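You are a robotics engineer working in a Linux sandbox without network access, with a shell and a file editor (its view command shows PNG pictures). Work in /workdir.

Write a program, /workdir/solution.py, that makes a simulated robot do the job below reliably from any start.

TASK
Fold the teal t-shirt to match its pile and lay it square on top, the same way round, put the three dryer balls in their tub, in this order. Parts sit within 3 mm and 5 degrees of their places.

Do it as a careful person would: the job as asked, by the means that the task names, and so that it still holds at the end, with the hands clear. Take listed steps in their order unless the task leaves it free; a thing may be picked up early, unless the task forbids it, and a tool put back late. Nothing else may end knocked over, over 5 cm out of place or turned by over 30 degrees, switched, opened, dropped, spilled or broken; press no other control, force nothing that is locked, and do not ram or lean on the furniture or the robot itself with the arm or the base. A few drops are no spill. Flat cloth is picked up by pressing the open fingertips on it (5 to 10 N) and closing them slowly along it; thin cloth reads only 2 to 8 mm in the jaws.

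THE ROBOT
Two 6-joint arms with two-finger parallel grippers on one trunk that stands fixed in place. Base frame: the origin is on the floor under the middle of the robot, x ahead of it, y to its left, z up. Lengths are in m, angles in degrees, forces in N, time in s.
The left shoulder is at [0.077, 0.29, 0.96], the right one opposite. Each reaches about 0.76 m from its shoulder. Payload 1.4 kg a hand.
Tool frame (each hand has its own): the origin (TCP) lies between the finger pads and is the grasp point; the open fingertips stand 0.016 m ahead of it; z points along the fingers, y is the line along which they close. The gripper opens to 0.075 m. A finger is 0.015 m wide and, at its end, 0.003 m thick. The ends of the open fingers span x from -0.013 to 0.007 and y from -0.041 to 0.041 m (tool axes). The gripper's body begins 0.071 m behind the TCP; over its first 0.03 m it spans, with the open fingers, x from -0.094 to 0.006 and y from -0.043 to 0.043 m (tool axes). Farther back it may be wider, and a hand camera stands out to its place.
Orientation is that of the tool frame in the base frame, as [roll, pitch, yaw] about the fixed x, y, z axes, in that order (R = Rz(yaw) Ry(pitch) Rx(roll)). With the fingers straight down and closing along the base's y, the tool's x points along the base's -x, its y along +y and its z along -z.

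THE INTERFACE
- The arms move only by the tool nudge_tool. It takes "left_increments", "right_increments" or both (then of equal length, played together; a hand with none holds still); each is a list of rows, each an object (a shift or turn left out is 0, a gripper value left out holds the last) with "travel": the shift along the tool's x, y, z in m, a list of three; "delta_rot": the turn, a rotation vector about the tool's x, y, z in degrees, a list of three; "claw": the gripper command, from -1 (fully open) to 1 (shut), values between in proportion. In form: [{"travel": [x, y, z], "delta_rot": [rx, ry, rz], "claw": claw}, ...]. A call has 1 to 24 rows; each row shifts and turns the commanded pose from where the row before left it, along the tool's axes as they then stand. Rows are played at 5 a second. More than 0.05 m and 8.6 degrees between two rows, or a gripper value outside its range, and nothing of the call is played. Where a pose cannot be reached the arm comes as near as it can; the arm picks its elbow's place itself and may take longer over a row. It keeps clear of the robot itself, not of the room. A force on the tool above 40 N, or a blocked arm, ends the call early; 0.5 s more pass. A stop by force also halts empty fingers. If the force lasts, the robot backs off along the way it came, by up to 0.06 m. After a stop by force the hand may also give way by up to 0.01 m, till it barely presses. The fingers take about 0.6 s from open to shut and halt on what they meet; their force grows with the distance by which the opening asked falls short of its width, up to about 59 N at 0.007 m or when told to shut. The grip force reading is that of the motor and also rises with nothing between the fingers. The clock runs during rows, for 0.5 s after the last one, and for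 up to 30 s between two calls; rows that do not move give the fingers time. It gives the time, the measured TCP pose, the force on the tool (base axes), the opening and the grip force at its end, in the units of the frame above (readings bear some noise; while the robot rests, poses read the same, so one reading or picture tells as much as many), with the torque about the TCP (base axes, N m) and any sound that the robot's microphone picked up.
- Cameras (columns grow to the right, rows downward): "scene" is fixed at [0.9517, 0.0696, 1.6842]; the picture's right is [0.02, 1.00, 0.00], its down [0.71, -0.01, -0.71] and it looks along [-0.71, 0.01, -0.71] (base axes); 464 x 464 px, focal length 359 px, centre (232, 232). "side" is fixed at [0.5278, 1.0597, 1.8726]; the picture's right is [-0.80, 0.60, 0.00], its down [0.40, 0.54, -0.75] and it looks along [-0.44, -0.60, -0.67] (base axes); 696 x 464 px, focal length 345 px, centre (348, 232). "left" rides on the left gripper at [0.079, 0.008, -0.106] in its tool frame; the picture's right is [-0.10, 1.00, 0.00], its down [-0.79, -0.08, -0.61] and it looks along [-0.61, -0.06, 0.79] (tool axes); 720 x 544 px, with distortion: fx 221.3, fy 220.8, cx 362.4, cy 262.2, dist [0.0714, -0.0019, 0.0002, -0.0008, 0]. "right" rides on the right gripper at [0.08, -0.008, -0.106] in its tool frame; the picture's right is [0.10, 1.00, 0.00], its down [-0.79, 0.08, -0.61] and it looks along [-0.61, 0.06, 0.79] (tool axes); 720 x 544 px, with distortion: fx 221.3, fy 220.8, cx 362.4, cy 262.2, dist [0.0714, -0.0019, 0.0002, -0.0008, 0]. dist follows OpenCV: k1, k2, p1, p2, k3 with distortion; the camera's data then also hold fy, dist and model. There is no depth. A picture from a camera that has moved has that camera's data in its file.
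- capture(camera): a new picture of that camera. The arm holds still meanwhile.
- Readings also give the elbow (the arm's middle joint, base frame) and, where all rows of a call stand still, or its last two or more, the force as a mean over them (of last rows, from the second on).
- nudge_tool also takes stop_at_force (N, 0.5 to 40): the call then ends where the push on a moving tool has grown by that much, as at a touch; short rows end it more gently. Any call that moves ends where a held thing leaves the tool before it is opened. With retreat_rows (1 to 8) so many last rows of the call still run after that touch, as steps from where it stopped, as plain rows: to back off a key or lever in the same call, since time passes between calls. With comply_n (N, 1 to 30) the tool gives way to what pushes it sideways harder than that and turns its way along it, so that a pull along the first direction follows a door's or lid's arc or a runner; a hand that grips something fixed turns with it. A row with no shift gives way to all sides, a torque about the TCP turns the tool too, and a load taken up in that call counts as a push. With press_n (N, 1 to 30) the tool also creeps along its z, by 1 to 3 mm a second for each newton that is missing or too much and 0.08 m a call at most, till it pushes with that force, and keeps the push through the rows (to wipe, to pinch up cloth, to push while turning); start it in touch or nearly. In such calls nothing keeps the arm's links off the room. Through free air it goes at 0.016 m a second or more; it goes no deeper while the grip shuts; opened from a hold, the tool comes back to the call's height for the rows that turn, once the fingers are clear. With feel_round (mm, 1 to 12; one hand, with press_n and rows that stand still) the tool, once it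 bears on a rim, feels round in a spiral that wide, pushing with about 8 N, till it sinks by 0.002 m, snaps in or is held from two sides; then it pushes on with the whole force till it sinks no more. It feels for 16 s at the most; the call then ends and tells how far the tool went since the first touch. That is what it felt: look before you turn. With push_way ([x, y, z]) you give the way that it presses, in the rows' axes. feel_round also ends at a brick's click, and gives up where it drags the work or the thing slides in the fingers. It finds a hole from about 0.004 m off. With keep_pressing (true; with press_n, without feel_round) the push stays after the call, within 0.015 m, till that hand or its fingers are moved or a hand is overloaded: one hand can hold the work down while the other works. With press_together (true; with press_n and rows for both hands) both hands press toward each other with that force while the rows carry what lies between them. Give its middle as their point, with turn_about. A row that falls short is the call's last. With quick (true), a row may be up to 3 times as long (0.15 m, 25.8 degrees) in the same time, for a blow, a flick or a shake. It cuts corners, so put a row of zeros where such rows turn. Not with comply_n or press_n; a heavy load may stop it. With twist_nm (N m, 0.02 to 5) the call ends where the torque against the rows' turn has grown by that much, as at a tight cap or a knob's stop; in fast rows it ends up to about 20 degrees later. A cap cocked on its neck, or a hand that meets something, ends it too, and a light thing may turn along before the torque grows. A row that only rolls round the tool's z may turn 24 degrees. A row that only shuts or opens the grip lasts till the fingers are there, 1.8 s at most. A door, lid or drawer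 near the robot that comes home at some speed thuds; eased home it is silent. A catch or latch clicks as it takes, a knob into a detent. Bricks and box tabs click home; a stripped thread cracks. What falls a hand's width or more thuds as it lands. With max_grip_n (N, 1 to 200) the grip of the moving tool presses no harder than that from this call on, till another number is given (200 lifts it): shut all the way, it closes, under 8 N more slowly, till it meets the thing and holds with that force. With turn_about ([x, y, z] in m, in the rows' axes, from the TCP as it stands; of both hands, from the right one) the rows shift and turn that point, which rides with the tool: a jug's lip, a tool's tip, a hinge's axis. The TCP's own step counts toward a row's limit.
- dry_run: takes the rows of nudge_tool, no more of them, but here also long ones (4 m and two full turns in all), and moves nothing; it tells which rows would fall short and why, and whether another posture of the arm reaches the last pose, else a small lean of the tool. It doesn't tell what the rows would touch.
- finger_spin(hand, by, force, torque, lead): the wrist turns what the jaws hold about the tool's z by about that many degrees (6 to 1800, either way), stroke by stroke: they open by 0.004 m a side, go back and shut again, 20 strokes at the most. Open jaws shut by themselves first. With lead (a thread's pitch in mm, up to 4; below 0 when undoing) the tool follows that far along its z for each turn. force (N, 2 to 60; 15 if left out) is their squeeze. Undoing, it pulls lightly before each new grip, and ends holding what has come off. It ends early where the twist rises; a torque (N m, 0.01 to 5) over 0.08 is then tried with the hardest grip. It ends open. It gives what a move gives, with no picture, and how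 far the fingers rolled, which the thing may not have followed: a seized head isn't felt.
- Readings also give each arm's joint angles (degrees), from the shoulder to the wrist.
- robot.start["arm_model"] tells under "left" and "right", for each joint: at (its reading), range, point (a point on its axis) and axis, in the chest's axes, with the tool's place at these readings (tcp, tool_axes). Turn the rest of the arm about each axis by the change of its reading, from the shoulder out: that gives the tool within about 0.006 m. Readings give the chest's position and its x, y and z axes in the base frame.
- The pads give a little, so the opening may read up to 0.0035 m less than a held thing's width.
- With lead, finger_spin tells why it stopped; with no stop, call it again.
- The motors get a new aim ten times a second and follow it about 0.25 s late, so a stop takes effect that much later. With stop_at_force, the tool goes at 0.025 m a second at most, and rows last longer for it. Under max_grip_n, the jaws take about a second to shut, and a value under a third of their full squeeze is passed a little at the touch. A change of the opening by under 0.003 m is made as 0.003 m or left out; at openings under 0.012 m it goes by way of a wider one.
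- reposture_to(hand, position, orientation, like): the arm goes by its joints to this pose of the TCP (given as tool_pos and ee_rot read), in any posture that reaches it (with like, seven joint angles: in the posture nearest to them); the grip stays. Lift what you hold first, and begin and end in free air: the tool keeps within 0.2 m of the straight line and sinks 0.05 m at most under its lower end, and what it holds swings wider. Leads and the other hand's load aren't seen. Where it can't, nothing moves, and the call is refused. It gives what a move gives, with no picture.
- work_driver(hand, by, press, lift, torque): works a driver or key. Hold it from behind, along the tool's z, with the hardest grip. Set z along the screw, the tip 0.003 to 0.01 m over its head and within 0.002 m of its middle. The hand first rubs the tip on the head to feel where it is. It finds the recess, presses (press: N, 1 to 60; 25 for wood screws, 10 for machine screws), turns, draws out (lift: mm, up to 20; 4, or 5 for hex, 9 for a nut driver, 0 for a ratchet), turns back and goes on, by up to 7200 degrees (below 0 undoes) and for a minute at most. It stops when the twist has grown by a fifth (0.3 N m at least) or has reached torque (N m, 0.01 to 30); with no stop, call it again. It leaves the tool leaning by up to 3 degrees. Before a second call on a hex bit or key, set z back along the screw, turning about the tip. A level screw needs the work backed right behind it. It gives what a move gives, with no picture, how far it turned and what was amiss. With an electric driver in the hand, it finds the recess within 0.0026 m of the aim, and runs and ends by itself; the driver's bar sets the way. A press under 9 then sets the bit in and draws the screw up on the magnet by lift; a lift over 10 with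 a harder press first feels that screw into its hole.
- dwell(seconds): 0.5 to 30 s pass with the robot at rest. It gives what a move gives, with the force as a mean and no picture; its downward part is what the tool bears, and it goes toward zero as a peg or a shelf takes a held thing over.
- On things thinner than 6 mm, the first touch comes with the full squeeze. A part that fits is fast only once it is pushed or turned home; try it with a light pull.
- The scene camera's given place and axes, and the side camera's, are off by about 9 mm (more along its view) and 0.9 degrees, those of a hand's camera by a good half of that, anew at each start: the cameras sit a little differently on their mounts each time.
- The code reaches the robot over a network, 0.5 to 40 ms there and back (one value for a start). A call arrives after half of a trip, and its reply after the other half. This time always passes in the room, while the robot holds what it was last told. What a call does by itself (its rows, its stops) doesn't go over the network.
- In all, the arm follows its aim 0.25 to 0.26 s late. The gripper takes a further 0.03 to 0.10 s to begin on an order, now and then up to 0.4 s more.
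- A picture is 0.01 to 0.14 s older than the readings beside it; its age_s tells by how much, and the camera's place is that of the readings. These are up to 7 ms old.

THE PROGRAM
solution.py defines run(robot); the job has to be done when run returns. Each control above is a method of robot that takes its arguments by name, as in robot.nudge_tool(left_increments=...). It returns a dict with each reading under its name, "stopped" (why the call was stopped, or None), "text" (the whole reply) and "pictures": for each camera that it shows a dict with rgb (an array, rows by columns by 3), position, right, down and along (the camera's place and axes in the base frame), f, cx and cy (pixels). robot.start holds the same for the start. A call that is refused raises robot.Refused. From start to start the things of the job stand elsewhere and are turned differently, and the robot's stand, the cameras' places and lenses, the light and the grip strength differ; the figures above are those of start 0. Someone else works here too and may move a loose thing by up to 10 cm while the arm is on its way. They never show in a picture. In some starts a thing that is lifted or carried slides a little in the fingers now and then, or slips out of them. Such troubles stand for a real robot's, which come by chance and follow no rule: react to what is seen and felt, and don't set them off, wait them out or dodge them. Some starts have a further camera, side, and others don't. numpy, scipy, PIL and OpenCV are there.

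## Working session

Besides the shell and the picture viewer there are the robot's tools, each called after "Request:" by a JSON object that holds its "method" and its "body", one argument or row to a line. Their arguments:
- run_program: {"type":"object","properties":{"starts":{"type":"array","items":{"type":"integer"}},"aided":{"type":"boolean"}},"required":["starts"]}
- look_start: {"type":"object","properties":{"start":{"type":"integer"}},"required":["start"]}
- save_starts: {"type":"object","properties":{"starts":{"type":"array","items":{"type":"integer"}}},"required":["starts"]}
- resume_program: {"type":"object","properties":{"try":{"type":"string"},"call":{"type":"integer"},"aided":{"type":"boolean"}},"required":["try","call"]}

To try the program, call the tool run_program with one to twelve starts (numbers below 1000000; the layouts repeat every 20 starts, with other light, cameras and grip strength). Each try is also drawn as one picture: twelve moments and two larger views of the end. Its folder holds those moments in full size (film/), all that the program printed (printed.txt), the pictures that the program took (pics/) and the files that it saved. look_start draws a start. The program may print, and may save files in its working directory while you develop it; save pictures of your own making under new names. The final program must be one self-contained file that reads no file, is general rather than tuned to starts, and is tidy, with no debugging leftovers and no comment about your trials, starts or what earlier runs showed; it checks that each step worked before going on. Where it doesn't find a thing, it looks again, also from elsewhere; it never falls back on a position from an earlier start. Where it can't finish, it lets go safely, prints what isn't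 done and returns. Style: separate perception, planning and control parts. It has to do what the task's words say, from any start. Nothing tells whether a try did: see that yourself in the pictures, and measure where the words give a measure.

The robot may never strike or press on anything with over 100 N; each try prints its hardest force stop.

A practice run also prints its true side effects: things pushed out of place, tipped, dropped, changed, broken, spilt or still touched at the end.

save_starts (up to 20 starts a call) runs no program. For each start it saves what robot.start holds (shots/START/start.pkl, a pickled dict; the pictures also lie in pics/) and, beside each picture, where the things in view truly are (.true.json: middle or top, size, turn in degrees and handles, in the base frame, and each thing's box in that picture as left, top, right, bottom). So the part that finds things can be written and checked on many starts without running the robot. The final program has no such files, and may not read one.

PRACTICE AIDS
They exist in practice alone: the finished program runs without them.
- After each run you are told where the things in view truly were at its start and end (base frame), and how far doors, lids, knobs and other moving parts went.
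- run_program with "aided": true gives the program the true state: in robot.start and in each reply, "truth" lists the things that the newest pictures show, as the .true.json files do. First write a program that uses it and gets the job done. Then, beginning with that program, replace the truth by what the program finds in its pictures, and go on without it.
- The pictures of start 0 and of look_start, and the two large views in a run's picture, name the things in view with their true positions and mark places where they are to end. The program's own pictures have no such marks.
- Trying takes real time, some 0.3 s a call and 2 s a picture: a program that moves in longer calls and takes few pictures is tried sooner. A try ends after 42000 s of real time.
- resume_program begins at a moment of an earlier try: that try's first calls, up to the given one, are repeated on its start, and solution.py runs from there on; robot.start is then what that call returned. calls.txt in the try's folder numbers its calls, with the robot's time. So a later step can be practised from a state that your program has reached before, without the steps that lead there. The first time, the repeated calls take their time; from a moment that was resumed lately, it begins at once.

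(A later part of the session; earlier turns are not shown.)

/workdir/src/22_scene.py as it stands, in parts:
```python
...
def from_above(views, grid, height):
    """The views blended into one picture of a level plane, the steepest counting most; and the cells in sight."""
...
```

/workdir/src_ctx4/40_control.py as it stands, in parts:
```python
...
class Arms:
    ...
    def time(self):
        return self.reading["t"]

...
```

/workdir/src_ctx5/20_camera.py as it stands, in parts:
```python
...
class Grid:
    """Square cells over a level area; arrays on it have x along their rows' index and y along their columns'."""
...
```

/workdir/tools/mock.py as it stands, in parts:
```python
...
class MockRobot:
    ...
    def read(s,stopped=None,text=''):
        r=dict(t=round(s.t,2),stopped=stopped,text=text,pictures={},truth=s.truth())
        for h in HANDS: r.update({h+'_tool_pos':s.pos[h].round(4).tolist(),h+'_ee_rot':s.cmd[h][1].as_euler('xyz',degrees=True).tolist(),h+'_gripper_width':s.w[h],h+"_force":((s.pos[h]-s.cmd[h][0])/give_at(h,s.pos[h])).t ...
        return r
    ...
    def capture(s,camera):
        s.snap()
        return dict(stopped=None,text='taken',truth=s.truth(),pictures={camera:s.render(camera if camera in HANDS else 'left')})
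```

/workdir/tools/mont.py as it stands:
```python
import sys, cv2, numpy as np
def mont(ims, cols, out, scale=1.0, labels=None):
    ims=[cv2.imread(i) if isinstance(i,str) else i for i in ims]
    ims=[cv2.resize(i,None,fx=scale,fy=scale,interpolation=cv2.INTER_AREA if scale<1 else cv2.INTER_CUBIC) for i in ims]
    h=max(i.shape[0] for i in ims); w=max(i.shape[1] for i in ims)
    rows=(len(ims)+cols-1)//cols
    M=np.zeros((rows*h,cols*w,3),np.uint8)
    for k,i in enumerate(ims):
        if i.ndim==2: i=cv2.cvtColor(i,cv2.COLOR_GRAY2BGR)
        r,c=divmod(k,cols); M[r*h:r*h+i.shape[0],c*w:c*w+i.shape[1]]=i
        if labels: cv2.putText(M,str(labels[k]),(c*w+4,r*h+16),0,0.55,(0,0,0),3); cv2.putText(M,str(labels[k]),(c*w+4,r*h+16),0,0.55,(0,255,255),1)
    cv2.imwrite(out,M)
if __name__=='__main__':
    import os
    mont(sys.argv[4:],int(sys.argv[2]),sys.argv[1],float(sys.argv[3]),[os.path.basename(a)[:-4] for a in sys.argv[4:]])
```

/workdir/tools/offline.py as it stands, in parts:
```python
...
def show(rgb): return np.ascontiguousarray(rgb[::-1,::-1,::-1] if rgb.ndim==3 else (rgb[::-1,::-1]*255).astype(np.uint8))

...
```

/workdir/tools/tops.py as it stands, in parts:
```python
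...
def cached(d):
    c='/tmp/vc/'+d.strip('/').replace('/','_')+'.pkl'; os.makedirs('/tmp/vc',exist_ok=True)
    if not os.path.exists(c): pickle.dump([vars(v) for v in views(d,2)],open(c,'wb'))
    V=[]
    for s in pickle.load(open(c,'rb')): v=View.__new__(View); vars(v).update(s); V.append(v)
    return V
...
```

```bash
cd /workdir; cat src/32_plans.py src/24_shirt.py
```

```text
# ======================================================================================
# Planning: where to take hold of the shirt, and where to carry it
# ======================================================================================

PINCH_OPENING, PINCH_LEAN = 0.044, 39.0
END_GRIP, END_LEAN = 0.078, 24.0  # from the middle line and from upright, for holding the folded shirt by its fold
HEM_BITE = 0.018
SIDE = {"left": -1, "right": 1}  # the sign of a hand's side, across a shirt whose collar is toward the robot


@dataclass
class Grip:
    """A pinch at the cloth's outline: one finger goes on the cloth, a bite inward from the edge."""
    edge: np.ndarray
    inward: np.ndarray
    bite: float = 0.026
    like: Rotation = None
    straight: bool = False  # whether the edge runs on to both sides, so that only its distance can be seen

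    def middle(self, table, turn=None):
        """The place midway between the open fingers, both of which must come down on the table."""
        jaws = self.inward if turn is None else unit(turn.apply([0, 1, 0])[:2])
        middle = self.edge + self.bite * self.inward - jaws * np.sign(jaws @ self.inward) * PINCH_OPENING / 2
        margin = np.abs(jaws) * PINCH_OPENING / 2 + 0.017
        return np.array([max(middle[0], table.near + margin[0]), min(middle[1], table.left - margin[1])])


def grip_near(cloth, place, **options):
    """A grip at the point of the outline nearest to a place."""
    rim, places = cloth.rim, cloth.places
    edge = rim[np.linalg.norm(rim - place, axis=1).argmin()]
    return Grip(edge, unit(places[np.linalg.norm(places - edge, axis=1) < 0.04].mean(0) - edge), **options)


def grip_at_tip(cloth, place, outward, radius=0.06, **options):
    """A grip at the point that sticks out farthest along outward, near a place."""
    rim = cloth.rim
    apart = np.linalg.norm(rim - place, axis=1)
    rim = rim[apart < max(radius, apart.min() + 0.02)]
    height = rim @ unit(outward)
    return grip_near(cloth, rim[height > height.max() - 0.004].mean(0), **options)


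def grip_along(cloth, place, outward, **options):
    """A grip where the line from a place along outward last leaves the cloth."""
    offsets = cloth.rim - place
    edge = cloth.rim[(offsets @ outward - 10 * (np.abs(offsets @ left_of(outward)) - 0.002).clip(0)).argmax()]
    return Grip(edge, -outward, **options)


def grips_at_tips(cloth, place, count):
    """Grips at points that stick out far from a place, well apart, the farthest first."""
    rim, grips = cloth.rim, []
    while len(rim) and len(grips) < count:
        tip = rim[np.linalg.norm(rim - place, axis=1).argmax()]
        grips.append(grip_at_tip(cloth, tip, tip - place, 0.02))
        rim = rim[np.linalg.norm(rim - tip, axis=1) > 0.05]
    return grips


def grip_at_corner(cloth, spread, corner):
    return grip_at_tip(cloth, spread.place(corner), spread.way_at(corner, (np.sign(corner[0]), -1)))


def hem_grips(cloth, body, side):
    """Grips at one side of the shirt just above its hem, each farther up than the last."""
    return [grip_along(cloth, body.place(up - body.length / 2, 0), side * left_of(body.way), bite=0.022)
            for up in np.arange(0.03, 0.13, 0.012)]


@dataclass
class Laying:
    """How the shirt is hung and laid from one kind of hold."""
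    depth: float  # to which it hangs
    widest: float  # that the hands are drawn apart
    side: float  # where they go, left of the board
    end: float  # where they end, beyond the table's near edge
    slide: float  # how far they move on while its low end comes down; with none, that end dips below the table's edge
    speed: float = 0.24


BY_TIPS = Laying(0.36, 0.56, 0.34, 0.355, 0.09)
BY_SLEEVES = Laying(0.41, 0.39, 0.31, 0.455, 0.09)
BY_HEM = Laying(0.47, 0.335, 0.315, 0.44, 0.0)


def holds_for(cloth, spread):
    """Grips by hand from which a laid shirt will hang more open, each with its laying, the best first."""
    def at_shoulder(across):
        point = shoulder_line(across)
        return point, grip_near(cloth, spread.place(point), bite=0.022), 0.01

    def at_sleeve_tip(side):
        point = np.array(SLEEVE_TIP) * (side, 1)
        return point, grip_at_tip(cloth, spread.place(point), spread.way_at(point, (side, 0.2)), 0.04), 0.0

    corners = [(point, grip_at_corner(cloth, spread, point), 0.04) for point in HEM_CORNERS]
    pairs = [(corners, BY_HEM)]
    pairs += [((at_shoulder(-across), at_shoulder(across)),
               replace(BY_SLEEVES, depth=shoulder_line(across)[1] + 0.01, widest=2 * across + 0.01))
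              for across in (0.19, 0.16, 0.22, 0.13)]
    pairs += [((corner, at_sleeve_tip(-np.sign(corner[0][0]))), BY_TIPS) for corner in corners]
    for pair, laying in pairs if spread.overlap > 0.72 else []:
        grips = sorted((grip for _, grip, _ in pair), key=lambda grip: -grip.edge[1])
        if grips[0].edge[1] - grips[1].edge[1] > 0.1 and all(
                spread.clearance(point) > least and distance(grip.edge, spread.place(point)) < 0.07 for point, grip, least in pair):
            yield {hand: [grip] for hand, grip in zip(HANDS, grips)}, laying


def wearers_right(cloth):
    """The side, across an open body, that is on the wearer's right. The left hand must hold it to lay the shirt front down."""
    return 1 if cloth.shows_print else -1


def grips_to_start_over(cloth, spread):
    """Grips for the left hand at the wearer's right hem corner if the body lies open, else at the tip that the right hand held."""
    if not spread.lies_open():
        return [grip_at_tip(cloth, spread.lay.middle - (0, spread.lay.span / 2), (0.3, -1.0))]
    body, side = spread.outline(), wearers_right(cloth)
    corner = max(HEM_CORNERS, key=lambda corner: side * body.local(spread.place(corner))[1])
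    return [grip_at_corner(cloth, spread, corner)] + hem_grips(cloth, body, side)


def sleeve_grip(cloth, body, side):
    """A grip at the tip of a sleeve, the jaws across the shirt."""
    outward = side * left_of(body.way)
    tip = body.place(SLEEVE_TIP[1] - body.length / 2, side * SLEEVE_TIP[0])
    return replace(grip_at_tip(cloth, tip, outward + 0.15 * body.way, 0.12), inward=-outward)


def hem_middle_grip(cloth, strip):
    """A grip at the middle of the narrow shirt's hem, the jaws across it so that they take both folded sides too."""
    edge = grip_along(cloth, strip.middle, -strip.way).edge
    return Grip(edge + HEM_BITE * strip.way, left_of(strip.way), PINCH_OPENING / 2)


def fold_grips(cloth, packet):
    """Grips, by hand, at the far end of the folded shirt, the hands back to back."""
    return {hand: [grip_along(cloth, packet.place(0, -SIDE[hand] * END_GRIP), packet.way, bite=0.03, straight=True,
                              like=attitude(heading_of(packet.way) + 85 * SIDE[hand], END_LEAN))] for hand in HANDS}


def levelled(told, seen):
    """The attitude to tell a hand so that its jaws stand level, when it was told one attitude and is seen in another."""
    jaws = seen.apply([0, 1, 0])
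    return Rotation.from_rotvec(-np.clip(np.arcsin(jaws[2]), -0.11, 0.11) * unit(np.cross(jaws, [0, 0, 1]))) * told


def give_at(hand, place):
    """About how far an arm gives way upward for each newton that it presses with at this place."""
    return np.interp(distance(place[:2], SHOULDER[hand][:2]), (0.22, 0.3, 0.38, 0.45, 0.62), (0.0007, 0.0013, 0.0023, 0.003, 0.0045))


def fold_arc(start, end, base, drop):
    """Places that carry a pinched edge over to the far side of a fold without dragging what lies flat."""
    half = distance(start, end) / 2
    return [at(start + share * (end - start), base + max(0.85 * half * height, drop))
            for share, height in ((0.2, 0.55), (0.5, 1.0), (0.8, 0.6), (1.0, 0.0))]


def carry_pose(hand, tip, heading, lean, floor, obstacles):
    """A pose with the fingertips at tip and the fingers about down at this heading, as far as reach and room allow."""
    out = bearing(hand, tip)
    wish = attitude(out + np.clip(wrap(heading - out), -95, 95), lean)
    place = tip - fingertip_offset(wish.as_matrix())
    for _ in range(2):
        turn = lean_into_reach(hand, place[None], Rotation.concatenate([wish]))[0]
        place = tip - fingertip_offset(turn.as_matrix())
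    if room_for(place, turn.as_matrix(), floor, obstacles) > 0.012:
        return place, wish
    for turn in rank_attitudes(hand, tip, floor, obstacles, like=turn, tilt=90, above=0.03):
        return tip - fingertip_offset(turn.as_matrix()), turn
    raise Trouble(f"the {hand} hand has no room at {tip.round(2)}")


def pair_places(middle, span, way, height):
    """Places of both hands, span apart and square to a way, the left hand on its left."""
    return {hand: at(middle - SIDE[hand] * left_of(way) * span / 2, height) for hand in HANDS}


# ======================================================================================
# Planning: the balls
# ======================================================================================

def ball_spheres(balls):
    return [np.r_[ball, BALL_RADIUS] for ball in balls]


def rim_spheres(tub):
    corners = tub.corners(-0.01)
    return [np.r_[place, tub.height - 0.012, 0.012] for first, second in zip(corners, np.roll(corners, 1, axis=0))
            for place in np.linspace(first, second, 5, endpoint=False)]


def free_spots(tub, inside):
    """Places over the tub at which to let a ball go, those clear of the balls in it and near the robot first."""
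    spread = tub.width / 2 - BALL_RADIUS - 0.014
    spots = [tub.place(along, across) for along in (-spread, 0, spread) for across in (-spread, spread, 0)]
    return sorted(spots, key=lambda spot: -min([distance(spot, ball[:2]) for ball in inside] + [2.2 * BALL_RADIUS]))


# ======================================================================================
# Perception: how the shirt lies
# ======================================================================================

# Half of a t-shirt's pattern: across from its middle line, and up from its hem.
HEM, ARMPIT, CUFF, SLEEVE_TIP = (0.178, 0.0), (0.171, 0.28), (0.211, 0.27), (0.266, 0.355)
SHOULDER_SEAM, NECK, NAPE = (0.149, 0.427), (0.06, 0.475), (0.02, 0.465)
HALF_PATTERN = np.array([HEM, ARMPIT, CUFF, SLEEVE_TIP, SHOULDER_SEAM, NECK, NAPE])
PATTERN = np.vstack([HALF_PATTERN, HALF_PATTERN[::-1] * (-1, 1)])
HEM_CORNERS = [np.array(HEM) * (side, 1) for side in (-1, 1)]
PATTERN_GRID = Grid((-0.4, -0.15), (0.4, 0.6), 0.003)


def signed_depth(grid, mask):
    """How far inside the mask each cell is; below 0 outside."""
    return (ndimage.distance_transform_edt(mask) - ndimage.distance_transform_edt(~mask)) * grid.step


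PATTERN_DEPTH = signed_depth(PATTERN_GRID, PATTERN_GRID.paint(PATTERN))


def pattern_depth(points):
    return PATTERN_GRID.value(PATTERN_DEPTH, points)


def shoulder_line(across):
    """The point of the pattern's upper outline that lies this far from its middle line."""
    corners = np.array([NAPE, NECK, SHOULDER_SEAM, SLEEVE_TIP])
    return np.array([across, np.interp(abs(across), *corners.T)])


@dataclass
class Lay:
    """How the shirt was put down: midway between the hands, how far apart they were, and where it trails from them."""
    middle: np.ndarray
    span: float
    trail: np.ndarray

    @property
    def axes(self):
        return np.column_stack([left_of(self.trail), self.trail])


@dataclass
class Spread:
    """The pattern laid over the cloth. If doubled, what was beyond the line between the hands has flopped over it."""
    lay: Lay
    origin: np.ndarray
    heading: float
    shrink: float
    doubled: bool
    overlap: float = 0.0

    @property
    def axes(self):
        return np.column_stack([way_of(self.heading), left_of(way_of(self.heading))])

    def place(self, points):
        local = (np.asarray(points) - self.origin) @ self.axes
        local[..., 1] = (np.abs(local[..., 1]) if self.doubled else local[..., 1]) * self.shrink
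        return self.lay.middle + local @ self.lay.axes.T

    def depth(self, local):
        """How far inside the laid pattern places are that are given in the axes of the lay."""
        ahead = pattern_depth(self.origin + local / (1, self.shrink) @ self.axes.T)
        if not self.doubled:
            return ahead
        behind = pattern_depth(self.origin + local / (1, -self.shrink) @ self.axes.T)
        return np.minimum(np.maximum(ahead, behind), local[..., 1] + 0.008)

    def way_at(self, point, way=(0.0, 1.0)):
        """Where a way on the pattern points on the table, at this point of the pattern."""
        return unit(self.place(point) - self.place(point - 0.01 * np.array(way)))

    def outline(self):
        """The rectangle of the body, its length pointing from the hem to the collar, if it lies in one layer."""
        hem, neck = self.place((0.0, 0.0)), self.place((0.0, NECK[1]))
        return Box((hem + neck) / 2, unit(neck - hem), distance(hem, neck), 2 * HEM[0], 0.0)

    def clearance(self, point):
        """How far a point of the pattern lies clear of the other layer. At the fold the two count as one."""
        local = (np.asarray(point) - self.origin) @ self.axes
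        held = distance(np.abs(local), (self.lay.span / 2, 0)) < 0.05
        if not self.doubled or held or abs(local[1]) < 0.03:
            return np.inf
        return -pattern_depth(self.origin + self.axes @ (local * (1, -1)))

    def lies_open(self):
        """Whether the body lies in one layer, along the way that the robot faces."""
        hem = self.place(HEM_CORNERS[0]) - self.place(HEM_CORNERS[1])
        return self.overlap > 0.78 and np.linalg.norm(hem) > 1.8 * HEM[0] and abs(unit(hem)[1]) > 0.92


def spread_guesses(lay):
    """The ways in which the pattern can be held by two points near its outline that are as far apart as the hands."""
    rim = Cloth(PATTERN_GRID, PATTERN_DEPTH > 0.018).rim[::4]
    for first in rim:
        apart = np.linalg.norm(rim - first, axis=1) - min(lay.span, 0.5)
        for second in rim[(apart > -0.025) & (apart < 0.04) & (rim[:, 0] + first[0] >= -0.01)]:
            for doubled in (True, False):
                yield Spread(lay, (first + second) / 2, heading_of(second - first), 0.95, doubled)


def find_spread(cloth, lay, guesses=None):
    """The way of laying the pattern over the cloth that fits its outline best."""
    def rate(spread, local, covered):
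        inside = np.clip(0.5 + spread.depth(local) / 0.015, 0, 1)
        weights = np.where(np.abs(local[:, 0]) > lay.span / 2 + 0.04, 0.5, 1.0)
        spread.overlap = (weights @ (inside * covered)) / (weights @ (inside + covered - inside * covered))
        return spread.overlap

    def probes(step):
        local = Grid((-0.36, -0.14), (0.36, 0.52), step).points(0)[..., :2].reshape(-1, 2)
        places = lay.middle + local @ lay.axes.T
        seen = cloth.grid.value(cloth.seen, places)
        return local[seen], cloth.grid.value(cloth.mask, places[seen]).astype(float)

    coarse, fine = probes(0.02), probes(0.008)
    results = []
    for best in sorted(guesses or spread_guesses(lay), key=lambda guess: -rate(guess, *coarse))[:8]:
        rate(best, *fine)
        for size in (2, 2, 1, 1, 1, 0.5, 0.5):
            for step in np.vstack([np.eye(4), -np.eye(4)]) * size * (0.005, 0.005, 1.5, 0.015):
                trial = Spread(lay, best.origin + step[:2], best.heading + step[2],
                               float(np.clip(best.shrink + step[3], 0.85, 1.02)), best.doubled)
                best = max(best, trial, key=lambda spread: spread.overlap or rate(spread, *fine))
        results.append(best)
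    return max(results, key=lambda spread: spread.overlap)


def find_flat(cloth):
    """The pattern laid over a shirt that lies in one layer, its collar toward the robot."""
    lay = Lay(cloth.places.mean(0) - (0.24, 0), 0.64, np.array([1.0, 0.0]))
    return find_spread(cloth, lay, [Spread(lay, np.array([0.0, up]), heading, 1.0, False)
                                    for up in np.arange(0.42, 0.52, 0.02) for heading in range(165, 196, 5)])


def find_body(cloth, flat):
    """The rectangle of a flat shirt's body, its axis running from the middle of the hem to that of the collar."""
    body, places = flat.outline(), cloth.places
    for _ in range(3):
        along, across = body.local(places).T
        low, high = np.quantile(along[np.abs(across) < 0.12], [0.002, 0.998])
        hem, collar = places[along < low + 0.1].mean(0), places[(along > high - 0.03) & (np.abs(across) < 0.13)].mean(0)
        way = unit(collar - hem)
        middle = hem + way * ((body.place((low + high) / 2, 0) - hem) @ way)
        body = replace(body, middle=middle, way=way, length=high - low + 0.004)
    return body


def find_strip(cloth, body):
    """The rectangle of a shirt whose sides are folded in, its axis running from the hem to the collar."""
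    places = cloth.places
    along = body.local(places)[:, 0]
    low, high = np.quantile(along, [0.003, 0.997])
    way = unit(places[along > high - 0.15].mean(0) - places[along < low + 0.15].mean(0))
    strip = box_along(places, way, cloth.height)
    low, high = np.quantile(strip.local(places)[:, 0], [0.003, 0.997])
    return replace(strip, middle=strip.place((low + high) / 2, 0), length=high - low + 0.004)


def side_edge(cloth, body, side, low, high):
    """How far the points of the shirt's outline lie from the middle line, on one side and between two heights above the hem."""
    rim = cloth.rim
    rim = rim[cloth.grid.value(cloth.seen, rim + 0.008 * side * left_of(body.way))]
    along, across = body.local(rim).T
    up = along + body.length / 2
    return side * across[(up > low) & (up < high) & (side * across > 0.05)]


def shoulder_edge(cloth, body, side):
    """How far from the middle line the shirt ends beside the shoulder; None if that is not in sight."""
    edge = side_edge(cloth, body, side, 0.32, 0.42)
    return float(np.median(edge)) if len(edge) > 15 else None


def find_shift(before, after, cells, reach):
    """How far the cloth in these cells seems shifted from one sighting to the next, and the share that still differs."""
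    cells = cells & after.seen
    if cells.sum() < 400:
        return np.zeros(2), 0.0
    stride = 1 + cells.sum() // 1500
    places, covered = places_of(after.grid, cells)[::stride], after.mask[cells][::stride]
    shifts = Grid((-reach, -reach), (reach, reach)).points(0)[..., :2].reshape(-1, 2)
    misfits = np.array([(before.grid.value(before.mask, places - shift) != covered).mean() for shift in shifts])
    best = (misfits + 0.025 * (shifts ** 2).sum(1) / reach ** 2).argmin()
    return shifts[best], float(misfits[best])


def find_drift(before, after):
    """How far the shirt as a whole has shifted between two sightings, judged by the outline that is left unchanged."""
    band = morph(after.grid, after.mask, cv2.MORPH_GRADIENT, 0.008)
    return find_shift(before, after, band, 0.11)


def find_fold(before, close, body, side):
    """The shoulder_edge in a close sighting, taken relative to the parts of the outline that are as they were before."""
    along, across = np.moveaxis(body.local(close.grid.points(0)), -1, 0)
    unchanged = morph(close.grid, close.mask, cv2.MORPH_GRADIENT, 0.012) & (along > 0) & (side * across < 0.08)
    shift = find_shift(before, close, unchanged, 0.03)[0]
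    return shoulder_edge(close, replace(body, middle=body.middle + shift), side)
```

```bash
cd /workdir; cat tools/pinches.py | head -40; for n in 1 4; do echo "== $n"; awk '/== fold_hem/{f=1} /starting over/{if(f)exit} f' runs/010_start$n/notes.txt | cut -c1-120 | head -16; done
```

```text
import sys
exec(open('/workdir/tools/offline.py').read())
def pinches(d):
    L=load(d); out=[]; prev=None; hover=None
    for i,e in enumerate(L):
        if e['name']=='nudge_tool' and 'pinch' in e['stack'] and e['stack'][-3]=='grip':
            P=[x for x in L[:i] if x['name']=='nudge_tool'][-1]; Hh=[x for x in L[:i] if x['name']=='dwell'][-1]
            for h in HANDS:
                if h+'_increments' not in e['args']: continue
                R=Rotation.from_euler('xyz',P[h+'_ee_rot'],degrees=True); tip=np.array(P[h+'_tool_pos'])+fingertip_offset(R.as_matrix())
                R2=Rotation.from_euler('xyz',e[h+'_ee_rot'],degrees=True); tip2=np.array(e[h+'_tool_pos'])+fingertip_offset(R2.as_matrix())
                M=R.as_matrix(); step=[s for s in e['stack'] if s in ('open_up','lay_flat','draw_up','fold_sides','spread_out','fold_sleeves','fold_hem','fold_across','stack','fetch')]
                out.append(dict(n=e['n'],h=h,step=step[-1] if step else '?',tip=tip,tip2=tip2,lean=np.degrees(np.arccos(-M[2,2])),slant=np.degrees(np.arcsin(M[2,1])),xz=np.degrees(np.arcsin(M[2,0])),w=e[h+'_gripper_width'],fz=P[h+'_force'][2]-Hh[h+'_force'][2],fz2=e[h+'_force'][2]-Hh[h+'_force'][2]))
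    return out
if __name__=='__main__':
    lim=float(sys.argv[1])
    for d in sys.argv[2:]:
        for p in pinches(d):
            if p['w']<lim: print(d.split('start')[1],p['n'],p['step'],p['h'],p['tip'],((p['tip2']-p['tip'])*1000).round(),'lean %.0f slant %.0f xz %.0f w %.1f fz %.0f %.0f'%(p['lean'],p['slant'],p['xz'],p['w']*1000,p['fz'],p['fz2']))
== 1
196 t=169 == fold_hem min 67 ([[597, 392, 756], [618, 91, 758], [285, 165, 745], [308, 168, 761], [207, 228, 739]], 0.78
202 t=174   body Box([0.441, 0.232] hd -173.2 L 0.472 W 0.356) shoulders [0.123, 0.089]
206 t=177   closer [0.658, 0.144] [10.0, -8.0] slant 1.7 lean 32
207 t=179   pressed [('left', 12.1, [0.001, -0.0, 0.04], 0.748)]
212 t=183   closer [0.658, 0.144] [14.0, -4.0] slant 0.6 lean 32
213 t=185   pressed [('left', 13.7, [-0.003, 0.0, 0.039], 0.747)]
218 t=189   closer [0.658, 0.144] [14.0, 2.0] slant 0.3 lean 32
219 t=191   pressed [('left', 10.7, [-0.001, -0.001, 0.04], 0.748)]
222 t=194 PRINT fold_hem: the left hand gets no cloth between its fingers
222 t=194   let go ([[597, 392, 756], [618, 91, 759], [285, 165, 745], [308, 168, 761], [207, 228, 739]], 0.78)
222 t=194 == fold_hem min 71 ([[597, 392, 756], [618, 91, 759], [285, 165, 745], [308, 168, 761], [207, 228, 739]], 0.78
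229 t=198   body Box([0.441, 0.232] hd -173.2 L 0.472 W 0.356) shoulders [0.122, 0.09]
233 t=202   closer [0.658, 0.136] [14.0, -6.0] slant 2.5 lean 30
234 t=204   pressed [('left', 10.7, [0.002, -0.001, 0.04], 0.748)]
239 t=208   closer [0.658, 0.136] [12.0, -4.0] slant 0.2 lean 31
240 t=210   pressed [('left', 12.4, [-0.003, -0.001, 0.039], 0.748)]
== 4
271 t=230 == fold_hem min 86 ([[656, 338, 776], [600, 78, 755], [293, 174, 757], [322, 189, 748], [224, 208, 742]], 0.79
277 t=234   body Box([0.454, 0.215] hd -171.4 L 0.469 W 0.356) shoulders [0.111, 0.101]
281 t=238   closer [0.662, 0.206] [12.0, 2.0] slant 4.5 lean 32
282 t=240   pressed [('left', 13.3, [-0.0, -0.002, 0.039], 0.749)]
287 t=244   closer [0.662, 0.206] [12.0, -4.0] slant -0.2 lean 32
288 t=246   pressed [('left', 13.8, [-0.0, -0.003, 0.039], 0.749)]
293 t=250   closer [0.662, 0.206] [14.0, 4.0] slant 0.0 lean 32
294 t=252   pressed [('left', 12.8, [-0.002, -0.001, 0.039], 0.749)]
297 t=255 PRINT fold_hem: the left hand gets no cloth between its fingers
297 t=255   let go ([[656, 338, 776], [600, 78, 755], [293, 174, 757], [322, 189, 748], [224, 208, 742]], 0.793)
297 t=255 == fold_hem min 89 ([[656, 338, 776], [600, 78, 755], [293, 174, 757], [322, 189, 748], [224, 208, 742]], 0.79
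304 t=260   body Box([0.454, 0.215] hd -171.4 L 0.469 W 0.356) shoulders [0.112, 0.1]
308 t=264   closer [0.66, 0.206] [12.0, -4.0] slant 3.7 lean 29
309 t=266   pressed [('left', 13.3, [-0.001, -0.002, 0.038], 0.748)]
314 t=269   closer [0.66, 0.206] [14.0, 4.0] slant 0.0 lean 28
315 t=271   pressed [('left', 12.1, [-0.002, -0.002, 0.038], 0.748)]
```

```bash
cd /workdir; python tools/tops.py view/a.png 8 0.72 spread_out runs/010_start{0,1,2,3,4,5,8,9,10,11,6,7}
```

```text
(no output)
```

View /workdir/view/a.png

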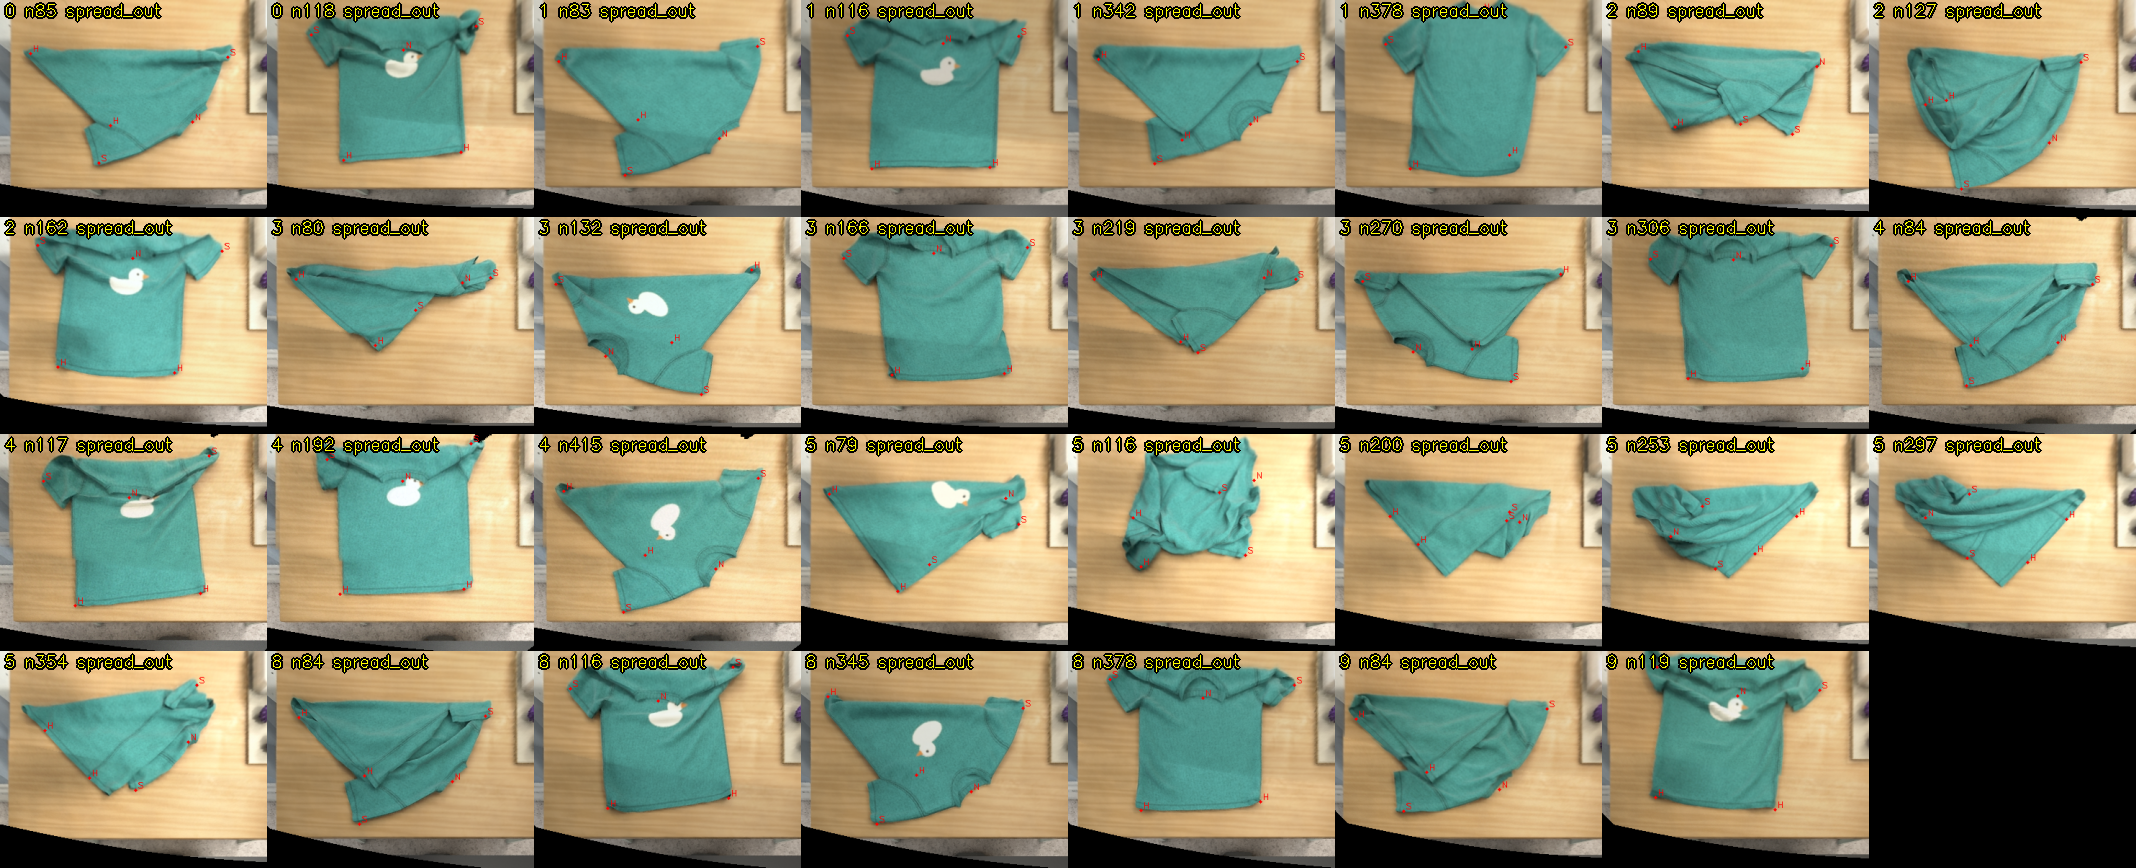

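```bash
cd /workdir; cp solution.py /tmp/sol_010.py; cat > solution.py <<'E'
import time
def run(robot):
    print('begin',time.strftime('%H:%M:%S'))
    for _ in range(6): robot.capture(camera='left')
    print('end',time.strftime('%H:%M:%S'))
E
head -5 runs/010_start0/calls.txt; grep -n "" runs/010_start0/calls.txt | sed -n '120,150p' | cut -c1-120
```

```text
1 1.2 s nudge_tool
2 2.2 s dwell
3 2.3 s capture
4 2.3 s capture
5 3.3 s nudge_tool
120:120 110.4 s dwell
121:121 110.4 s capture
122:122 111.1 s dry_run
123:123 112.6 s nudge_tool
124:124 112.7 s dry_run
125:125 115.0 s nudge_tool
126:126 116.1 s dwell
127:127 116.1 s capture
128:128 116.2 s capture
129:129 118.4 s nudge_tool
130:130 119.1 s nudge_tool
131:131 120.3 s nudge_tool
132:132 120.3 s dry_run
133:133 121.7 s nudge_tool
134:134 121.7 s dry_run
135:135 123.8 s nudge_tool
136:136 123.8 s dry_run
137:137 124.5 s nudge_tool
138:138 124.6 s dry_run
139:139 125.3 s nudge_tool
140:140 125.3 s capture
141:141 125.4 s capture
142:142 125.4 s dry_run
143:143 127.4 s nudge_tool
144:144 127.4 s dry_run
145:145 131.8 s nudge_tool
146:146 131.9 s capture
147:147 131.9 s capture
148:148 133.7 s nudge_tool
149:149 134.9 s nudge_tool
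150:150 137.1 s nudge_tool
```

Request:
{"method": "resume_program", "body": {
  "try": "010_start0",
  "call": 2,
  "aided": true
}}

```text
start 0: the program ran to its end; ended at 3 s after 6 calls; force stops 0; side effects: none; picture: runs/011_start0/film.png
truly, at the start (base frame, m): teal t-shirt middle [0.421, 0.2, 0.775], its own corners (two of the hem, then the upper outer ends) [[0.502, 0.195, 0.742], [0.426, 0.177, 0.741], [0.404, 0.298, 0.741], [0.482, 0.127, 0.743]], the middle of its top edge [0.33, 0.253, 0.741], 17% lying open; dryer ball middle [0.55, -0.11, 0.773], turned -90.0 degrees; dryer ball middle [0.535, -0.19, 0.773], turned -50.0 degrees; dryer ball middle [0.47, -0.13, 0.773], turned -10.0 degrees; folded teal t-shirt middle [0.414, -0.381, 0.771], turned -84.0 degrees; folded teal t-shirt middle [0.428, -0.383, 0.75], turned -86.0 degrees
truly, at the end (base frame, m): teal t-shirt middle [0.421, 0.2, 0.775], its own corners (two of the hem, then the upper outer ends) [[0.502, 0.195, 0.742], [0.426, 0.177, 0.741], [0.404, 0.298, 0.741], [0.482, 0.127, 0.743]], the middle of its top edge [0.33, 0.253, 0.741], 17% lying open; dryer ball middle [0.55, -0.11, 0.773], turned -90.0 degrees; dryer ball middle [0.535, -0.19, 0.773], turned -50.0 degrees; dryer ball middle [0.47, -0.13, 0.773], turned -10.0 degrees; folded teal t-shirt middle [0.414, -0.381, 0.771], turned -84.0 degrees; folded teal t-shirt middle [0.428, -0.383, 0.75], turned -86.0 degrees; dryer ball board middle [0.59, -0.15, 0.744], turned -90.0 degrees; ball tub middle [0.675, -0.15, 0.769], turned -90.0 degrees; red shorts middle [0.712, -0.395, 0.773], its own corners (two of the hem, then the upper outer ends) [[0.663, -0.384, 0.741], [0.669, -0.502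, 0.741], [0.778, -0.514, 0.744], [0.804, -0.366, 0.743]], the middle of its top edge [0.733, -0.471, 0.741], 18% lying open
begin 01:02:53
end 01:03:02
```

Request:
{"method": "resume_program", "body": {
  "try": "010_start8",
  "call": 2,
  "aided": true
}}

```text
start 8: the program ran to its end; ended at 2 s after 6 calls; force stops 0; side effects: none; picture: runs/012_start8/film.png
truly, at the start (base frame, m): teal t-shirt middle [0.421, 0.2, 0.775], its own corners (two of the hem, then the upper outer ends) [[0.502, 0.195, 0.742], [0.426, 0.177, 0.741], [0.404, 0.298, 0.741], [0.482, 0.127, 0.743]], the middle of its top edge [0.33, 0.253, 0.741], 17% lying open; dryer ball middle [0.55, -0.11, 0.773], turned -90.0 degrees; dryer ball middle [0.535, -0.19, 0.773], turned -50.0 degrees; dryer ball middle [0.47, -0.13, 0.773], turned -10.0 degrees; folded teal t-shirt middle [0.372, -0.38, 0.771], turned -90.0 degrees; folded teal t-shirt middle [0.382, -0.388, 0.75], turned -92.0 degrees; dryer ball board middle [0.59, -0.15, 0.744], turned -90.0 degrees; ball tub middle [0.675, -0.15, 0.769], turned -90.0 degrees
truly, at the end (base frame, m): teal t-shirt middle [0.421, 0.2, 0.775], its own corners (two of the hem, then the upper outer ends) [[0.502, 0.195, 0.742], [0.426, 0.177, 0.741], [0.404, 0.298, 0.741], [0.482, 0.127, 0.743]], the middle of its top edge [0.33, 0.253, 0.741], 17% lying open; dryer ball middle [0.55, -0.11, 0.773], turned -90.0 degrees; dryer ball middle [0.535, -0.19, 0.773], turned -50.0 degrees; dryer ball middle [0.47, -0.13, 0.773], turned -10.0 degrees; folded teal t-shirt middle [0.372, -0.38, 0.771], turned -90.0 degrees; folded teal t-shirt middle [0.382, -0.388, 0.75], turned -92.0 degrees; dryer ball board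 middle [0.59, -0.15, 0.744], turned -90.0 degrees; ball tub middle [0.675, -0.15, 0.769], turned -90.0 degrees; red shorts middle [0.712, -0.395, 0.773], its own corners (two of the hem, then the upper outer ends) [[0.663, -0.384, 0.741], [0.669, -0.502, 0.741], [0.778, -0.514, 0.744], [0.804, -0.366, 0.743]], the middle of its top edge [0.733, -0.471, 0.741], 18% lying open
begin 01:04:22
end 01:04:31
```

```bash
cd /workdir; cp /tmp/sol_010.py solution.py; cat tools/offline.py; ls runs/010_start6/pics | tail -50 | tr '\n' ' '; for n in 6 7 9; do awk '/== fold_across/{f=1} /== balls/{print;exit} f' runs/010_start$n/notes.txt | cut -c1-330; done
```

```text
"offline access to logged runs, with the current src"
import sys,glob,pickle,os,time; sys.path.insert(0,'/workdir/tools')
exec(compile(''.join(open(f).read() for f in sorted(glob.glob('/workdir/src/*.py'))),'src','exec'))
from mont import mont
np.set_printoptions(precision=3,suppress=True,linewidth=200)
def load(d):
    L=[]; f=open(d+'/log.pkl','rb')
    while True:
        try: L.append(pickle.load(f))
        except Exception: return L
def raw_views(d,hand=None):
    out=[]; last=None; F=iter(sorted([f for f in glob.glob(d+'/pics/*.png') if '/000_' not in f],key=lambda f:int(os.path.basename(f).split('_')[0])))
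    for e in load(d):
        if e['name']=='capture': f=next(F)
        if 'left_tool_pos' in e: last=e
        if e['name']=='capture' and e['args']['camera'] in HANDS and hand in(None,e['args']['camera']):
            h=e['args']['camera']; pic=dict(e['cam'],rgb=cv2.imread(f)[:,:,::-1])
            v=View(pic,np.array(last[h+'_tool_pos']),Rotation.from_euler('xyz',last[h+'_ee_rot'],degrees=True),last[h+'_gripper_width']); v.hand=h; v.n=e['n']; v.stack=e['stack']; v.truth=e.get('truth'); out.append(v)
    return out
def views(d,ncal=4):
    eyes=Eyes(None,None); V=raw_views(d)
    for h in HANDS:
        W=[v for v in V if v.hand==h]; eyes.calibrate(h,W[:ncal])
        for v in W[ncal:]:
            v.correct(eyes.mount_error[h],find_tilt(v,Rotation.from_rotvec(eyes.arm_swing(h,v).apply(eyes.usual_tilt[h])),4.0))
    return V
def show(rgb): return np.ascontiguousarray(rgb[::-1,::-1,::-1] if rgb.ndim==3 else (rgb[::-1,::-1]*255).astype(np.uint8))

def views005(st):
    d=f'/workdir/runs/005_start{st}/'; eyes=Eyes(None,None); V=[]
    for e in pickle.load(open(d+'log.pkl','rb')):
        if e['name']=='capture' and e['args']['camera'] in HANDS:
            h=e['args']['camera']; r=e['read']; v=View(dict(e['cam'],rgb=cv2.imread(d+e['file'])[:,:,::-1]),np.array(r[h+'_tool_pos']),Rotation.from_euler('xyz',r[h+'_ee_rot'],degrees=True),r[h+'_gripper_width']); v.hand=h; v.note=e['note']; V.append(v)
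    for h in HANDS:
        W=[v for v in V if v.hand==h]; eyes.calibrate(h,W[:5])
        for v in W[5:]: v.correct(eyes.mount_error[h],find_tilt(v,Rotation.from_rotvec(eyes.arm_swing(h,v).apply(eyes.usual_tilt[h])),4.0))
    return V
282_left.json 282_left.png 285_left.json 285_left.png 291_left.json 291_left.png 292_right.json 292_right.png 301_scene.json 301_scene.png 302_side.json 302_side.png 308_right.json 308_right.png 311_right.json 311_right.png 312_scene.json 312_scene.png 313_side.json 313_side.png 316_right.json 316_right.png 319_right.json 319_right.png 322_right.json 322_right.png 326_right.json 326_right.png 338_right.json 338_right.png 341_right.json 341_right.png 344_right.json 344_right.png 349_right.json 349_right.png 360_right.json 360_right.png 364_right.json 364_right.png 367_right.json 367_right.png 371_right.json 371_right.png 383_right.json 383_right.png 386_right.json 386_right.png 389_right.json 389_right.png 224 t=190 == fold_across min 72 ([[712, 287, 747], [659, 186, 760], [296, 93, 749], [366, 159, 762], [225, 198, 742]], 0.774)
230 t=195   body Box([0.471, 0.19] hd -174.7 L 0.489 W 0.356) shoulders [0.111, 0.1]
230 t=195   strip Box([0.479, 0.184] hd -174.5 L 0.509 W 0.207) match 0.90
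234 t=198   closer [0.688, 0.206] [6.0, 0.0] slant 2.1 lean 38
236 t=201   pressed [('left', 7.4, [0.026, -0.006, 0.049], 0.745)]
237 t=206   held {'left': [0.721, 0.2]} [(0.0054, 47, 0)] ([[747, 265, 747], [688, 192, 764], [325, 96, 749], [397, 162, 762], [256, 202, 742]], 0.772)
239 t=212   carried [[[0.628, 0.191, 0.857]], [[0.479, 0.176, 0.952]], [[0.23, 0.153, 0.77]]] at [[0.233, 0.154, 0.772]] [0.003] ([[274, 147, 761], [246, 158, 747], [308, 98, 748], [371, 160, 760], [245, 207, 742]], 0.801)
243 t=214   let go ([[274, 153, 763], [247, 158, 746], [308, 98, 748], [373, 159, 759], [246, 208, 741]], 0.8)
243 t=214 == stack min 83 ([[274, 153, 763], [247, 158, 746], [308, 98, 748], [373, 159, 759], [246, 208, 741]], 0.8)
252 t=219   pile Box([0.407, -0.372] hd -3.4 L 0.227 W 0.200)
258 t=224   box Box([0.325, 0.174] hd -4.0 L 0.233 W 0.207) match 0.89
264 t=229   closer [0.43, 0.244] [-8.0, 1.0] slant 0.7 lean 15
265 t=229   closer [0.44, 0.086] [-3.0, 0.0] slant 1.3 lean 24
266 t=231   pressed [('left', 10.2, [0.003, -0.001, 0.019], 0.747), ('right', 10.8, [0.009, 0.008, 0.035], 0.749)]
267 t=232   held {'left': [0.43, 0.245], 'right': [0.443, 0.1]} [(0.0027, 15, -90), (0.0022, 28, 82)] ([[293, 151, 760], [257, 154, 746], [322, 97, 748], [382, 162, 758], [255, 205, 741]], 0.79)
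269 t=235   carried [[[0.319, 0.255, 0.923], [0.338, 0.105, 0.923]], [[0.353, 0.253, 1.075], [0.372, 0.102, 1.075]]] at [[0.352, 0.251, 1.069], [0.371, 0.102, 1.07]] [0.0027, 0.0022] ([[292, 240, 784], [359, 101, 843], [391, 101, 931], [365, 177, 998], [365, 223, 882]], 1.085)
272 t=243   carried [[[0.372, -0.289, 1.085], [0.34, -0.436, 1.085]], [[0.539, -0.299, 1.035], [0.507, -0.446, 1.035]], [[0.312, -0.285, 0.795], [0.28, -0.433, 0.795]]] at [[0.319, -0.289, 0.805], [0.282, -0.435, 0.798]] [0.0024, 0.0019] ([[378, -328, 783], [487, -463, 796], [417, -435, 822], [442, -374, 791], [487, -350, 816]],
276 t=246   let go ([[378, -328, 783], [487, -464, 795], [420, -432, 819], [442, -374, 790], [490, -350, 811]], 0.83)
276 t=246 == check_stack min 96 ([[378, -328, 783], [487, -464, 795], [420, -432, 819], [442, -374, 790], [490, -350, 811]], 0.83)
285 t=252 == balls [{'name': 'teal t-shirt', 'centre': [0.395, -0.365, 0.799], 'corners': [[0.318, -0.264, 0.798], [0.283, -0.449, 0.787], [0.477, -0.483, 0.792], [0.485, -0.249, 0.794]], 'top_z': 0.83, 'own_corners': [[0.378, -0.328, 0.783], [0.487, -0.464, 0.795], [0.42, -0.432, 0.819], [0.442, -0.374, 0.79]], 'lies_open': 0.2
211 t=176 == fold_across min 66 ([[699, 338, 746], [672, 189, 759], [334, 94, 759], [411, 91, 759], [245, 126, 742]], 0.774)
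217 t=181   body Box([0.484, 0.174] hd -161.6 L 0.487 W 0.356) shoulders [0.131, 0.1]
217 t=181   strip Box([0.495, 0.167] hd -158.7 L 0.504 W 0.225) match 0.90
221 t=184   closer [0.691, 0.245] [6.0, -2.0] slant 0.2 lean 39
223 t=187   pressed [('left', 8.5, [0.025, -0.001, 0.049], 0.743)]
224 t=192   held {'left': [0.728, 0.247]} [(0.0038, 46, 8)] ([[737, 321, 746], [696, 202, 760], [357, 103, 759], [436, 98, 759], [269, 137, 742]], 0.772)
226 t=198   carried [[[0.641, 0.208, 0.857]], [[0.5, 0.154, 0.953]], [[0.267, 0.062, 0.77]]] at [[0.269, 0.063, 0.772]] [0.0034] ([[337, 70, 775], [381, 9, 771], [346, 105, 749], [420, 90, 749], [267, 136, 742]], 0.803)
230 t=200   let go ([[338, 68, 775], [382, 9, 771], [347, 105, 749], [421, 90, 749], [268, 136, 742]], 0.8)
230 t=200 == stack min 77 ([[338, 68, 775], [382, 9, 771], [347, 105, 749], [421, 90, 749], [268, 136, 742]], 0.8)
239 t=205   pile Box([0.382, -0.388] hd 5.6 L 0.227 W 0.200)
245 t=210   box Box([0.353, 0.112] hd 18.0 L 0.245 W 0.235) match 0.82
251 t=215   closer [0.448, 0.224] [-7.0, -2.0] slant 0.9 lean 14
252 t=215   closer [0.496, 0.074] [1.0, 0.0] slant 1.4 lean 30
253 t=217   pressed [('left', 11.1, [0.001, 0.001, 0.021], 0.746), ('right', 9.6, [0.009, 0.007, 0.036], 0.748)]
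254 t=218   held {'left': [0.44, 0.221], 'right': [0.498, 0.078]} [(0.0019, 16, -67), (0.003, 33, -270)] ([[358, 68, 778], [407, 7, 766], [367, 104, 750], [440, 94, 749], [284, 131, 742]], 0.799)
256 t=221   carried [[[0.328, 0.188, 0.935], [0.395, 0.041, 0.935]], [[0.362, 0.199, 1.092], [0.43, 0.052, 1.092]]] at [[0.362, 0.199, 1.086], [0.429, 0.051, 1.087]] [0.0019, 0.003] ([[367, 94, 822], [408, 52, 876], [412, 105, 959], [432, 95, 1011], [398, 171, 877]], 1.102)
259 t=230   carried [[[0.318, -0.313, 1.102], [0.322, -0.475, 1.102]], [[0.531, -0.292, 1.052], [0.536, -0.453, 1.052]], [[0.258, -0.319, 0.796], [0.263, -0.48, 0.796]]] at [[0.263, -0.319, 0.801], [0.264, -0.482, 0.798]] [0.0019, 0.003] ([[457, -387, 783], [459, -461, 783], [390, -445, 796], [362, -432, 798], [471, -369, 821]],
263 t=232   let go ([[457, -387, 783], [461, -460, 783], [391, -444, 796], [363, -431, 798], [473, -369, 820]], 0.833)
263 t=232 == check_stack min 90 ([[457, -387, 783], [461, -460, 783], [391, -444, 796], [363, -431, 798], [473, -369, 820]], 0.833)
272 t=238 == balls [{'name': 'teal t-shirt', 'centre': [0.369, -0.391, 0.796], 'corners': [[0.281, -0.285, 0.798], [0.256, -0.496, 0.785], [0.489, -0.452, 0.783], [0.488, -0.316, 0.813]], 'top_z': 0.833, 'own_corners': [[0.457, -0.387, 0.783], [0.461, -0.46, 0.783], [0.391, -0.444, 0.796], [0.363, -0.431, 0.798]], 'lies_open': 0
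238 t=200 == fold_across min 66 ([[665, 311, 755], [672, 255, 763], [342, 226, 754], [349, 186, 761], [236, 263, 742]], 0.786)
244 t=204   body Box([0.468, 0.264] hd -179.5 L 0.460 W 0.356) shoulders [0.103, 0.089]
244 t=204   strip Box([0.478, 0.253] hd -178.6 L 0.476 W 0.193) match 0.88
248 t=207   closer [0.682, 0.26] [-2.0, -8.0] slant 0.0 lean 43
250 t=210   pressed [('left', 8.8, [0.021, -0.001, 0.036], 0.731)]
251 t=216   held {'left': [0.708, 0.256]} [(0.0049, 42, 0)] ([[684, 290, 758], [683, 253, 760], [358, 225, 755], [365, 185, 761], [250, 260, 742]], 0.787)
253 t=220   carried [[[0.617, 0.246, 0.841]], [[0.484, 0.243, 0.926]], [[0.262, 0.238, 0.768]]] at [[0.261, 0.24, 0.767]] [0.0047] ([[311, 231, 754], [229, 240, 786], [326, 223, 750], [331, 183, 761], [227, 261, 742]], 0.797)
257 t=222   let go ([[313, 231, 756], [199, 231, 767], [327, 223, 750], [331, 182, 760], [230, 259, 742]], 0.798)
257 t=222 == stack min 76 ([[313, 231, 756], [199, 231, 767], [327, 223, 750], [331, 182, 760], [230, 259, 742]], 0.798)
266 t=228   pile Box([0.378, -0.386] hd 3.7 L 0.225 W 0.201)
272 t=232   box Box([0.331, 0.257] hd -13.0 L 0.218 W 0.210) match 0.83
278 t=237   closer [0.442, 0.314] [-5.0, 1.0] slant 5.1 lean 16
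279 t=237   closer [0.416, 0.156] [-9.0, 2.0] slant -3.6 lean 24
280 t=239   pressed [('left', 9.9, [0.0, -0.001, 0.02], 0.744), ('right', 11.6, [0.007, 0.015, 0.043], 0.753)]
281 t=240   held {'left': [0.439, 0.317], 'right': [0.417, 0.177]} [(0.0028, 16, -97), (0.004, 31, 76)] ([[324, 232, 756], [211, 231, 763], [338, 225, 751], [347, 184, 759], [240, 257, 742]], 0.798)
283 t=243   carried [[[0.344, 0.342, 0.902], [0.317, 0.197, 0.902]], [[0.374, 0.335, 1.052], [0.347, 0.19, 1.052]]] at [[0.373, 0.335, 1.049], [0.343, 0.193, 1.048]] [0.0026, 0.0038] ([[365, 384, 818], [355, 224, 823], [366, 229, 928], [345, 208, 938], [408, 258, 848]], 1.076)
286 t=252   carried [[[0.34, -0.303, 1.062], [0.34, -0.45, 1.062]], [[0.516, -0.292, 1.012], [0.515, -0.439, 1.012]], [[0.281, -0.307, 0.795], [0.28, -0.454, 0.795]]] at [[0.285, -0.308, 0.801], [0.283, -0.454, 0.797]] [0.0024, 0.0038] ([[421, -289, 783], [471, -434, 790], [395, -442, 788], [430, -412, 807], [480, -400, 807]], 0
290 t=254   let go ([[421, -289, 783], [472, -434, 789], [396, -442, 787], [431, -412, 808], [482, -399, 805]], 0.844)
290 t=254 == check_stack min 88 ([[421, -289, 783], [472, -434, 789], [396, -442, 787], [431, -412, 808], [482, -399, 805]], 0.844)
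299 t=260 == balls [{'name': 'teal t-shirt', 'centre': [0.373, -0.375, 0.8], 'corners': [[0.456, -0.257, 0.795], [0.275, -0.303, 0.804], [0.31, -0.49, 0.789], [0.479, -0.456, 0.806]], 'top_z': 0.844, 'own_corners': [[0.421, -0.289, 0.783], [0.472, -0.434, 0.789], [0.396, -0.442, 0.787], [0.431, -0.412, 0.808]], 'lies_open': 0.27
```

```bash
cd /workdir; cat > /tmp/v1.py <<'E'
__name__='x'
exec(open('/workdir/tools/tops.py').read())
ims=[];L=[]
g=Grid((0.2,-0.58),(0.6,-0.18),0.001)
for n in (6,7,9):
    V=cached(f'runs/010_start{n}')
    W=[v for v in V if 'check_stack' in v.stack and v.hand=='right']
    P=[v for v in V if 'look_at_pile' in v.stack]
    ims+= [show(from_above(P[-2:],g,0.781)[0]),show(from_above(W[:2],g,0.81)[0])]; L+=[f'{n} pile',f'{n} stack']
    for v in W[:2]: ims.append(cv2.resize(np.ascontiguousarray(v.rgb[::-1,::-1,::-1][144:544,160:560]),(400,400))); L.append('raw')
mont(ims,4,'view/a.png',1.0,L)
E
python /tmp/v1.py
```

```text
(no output)
```

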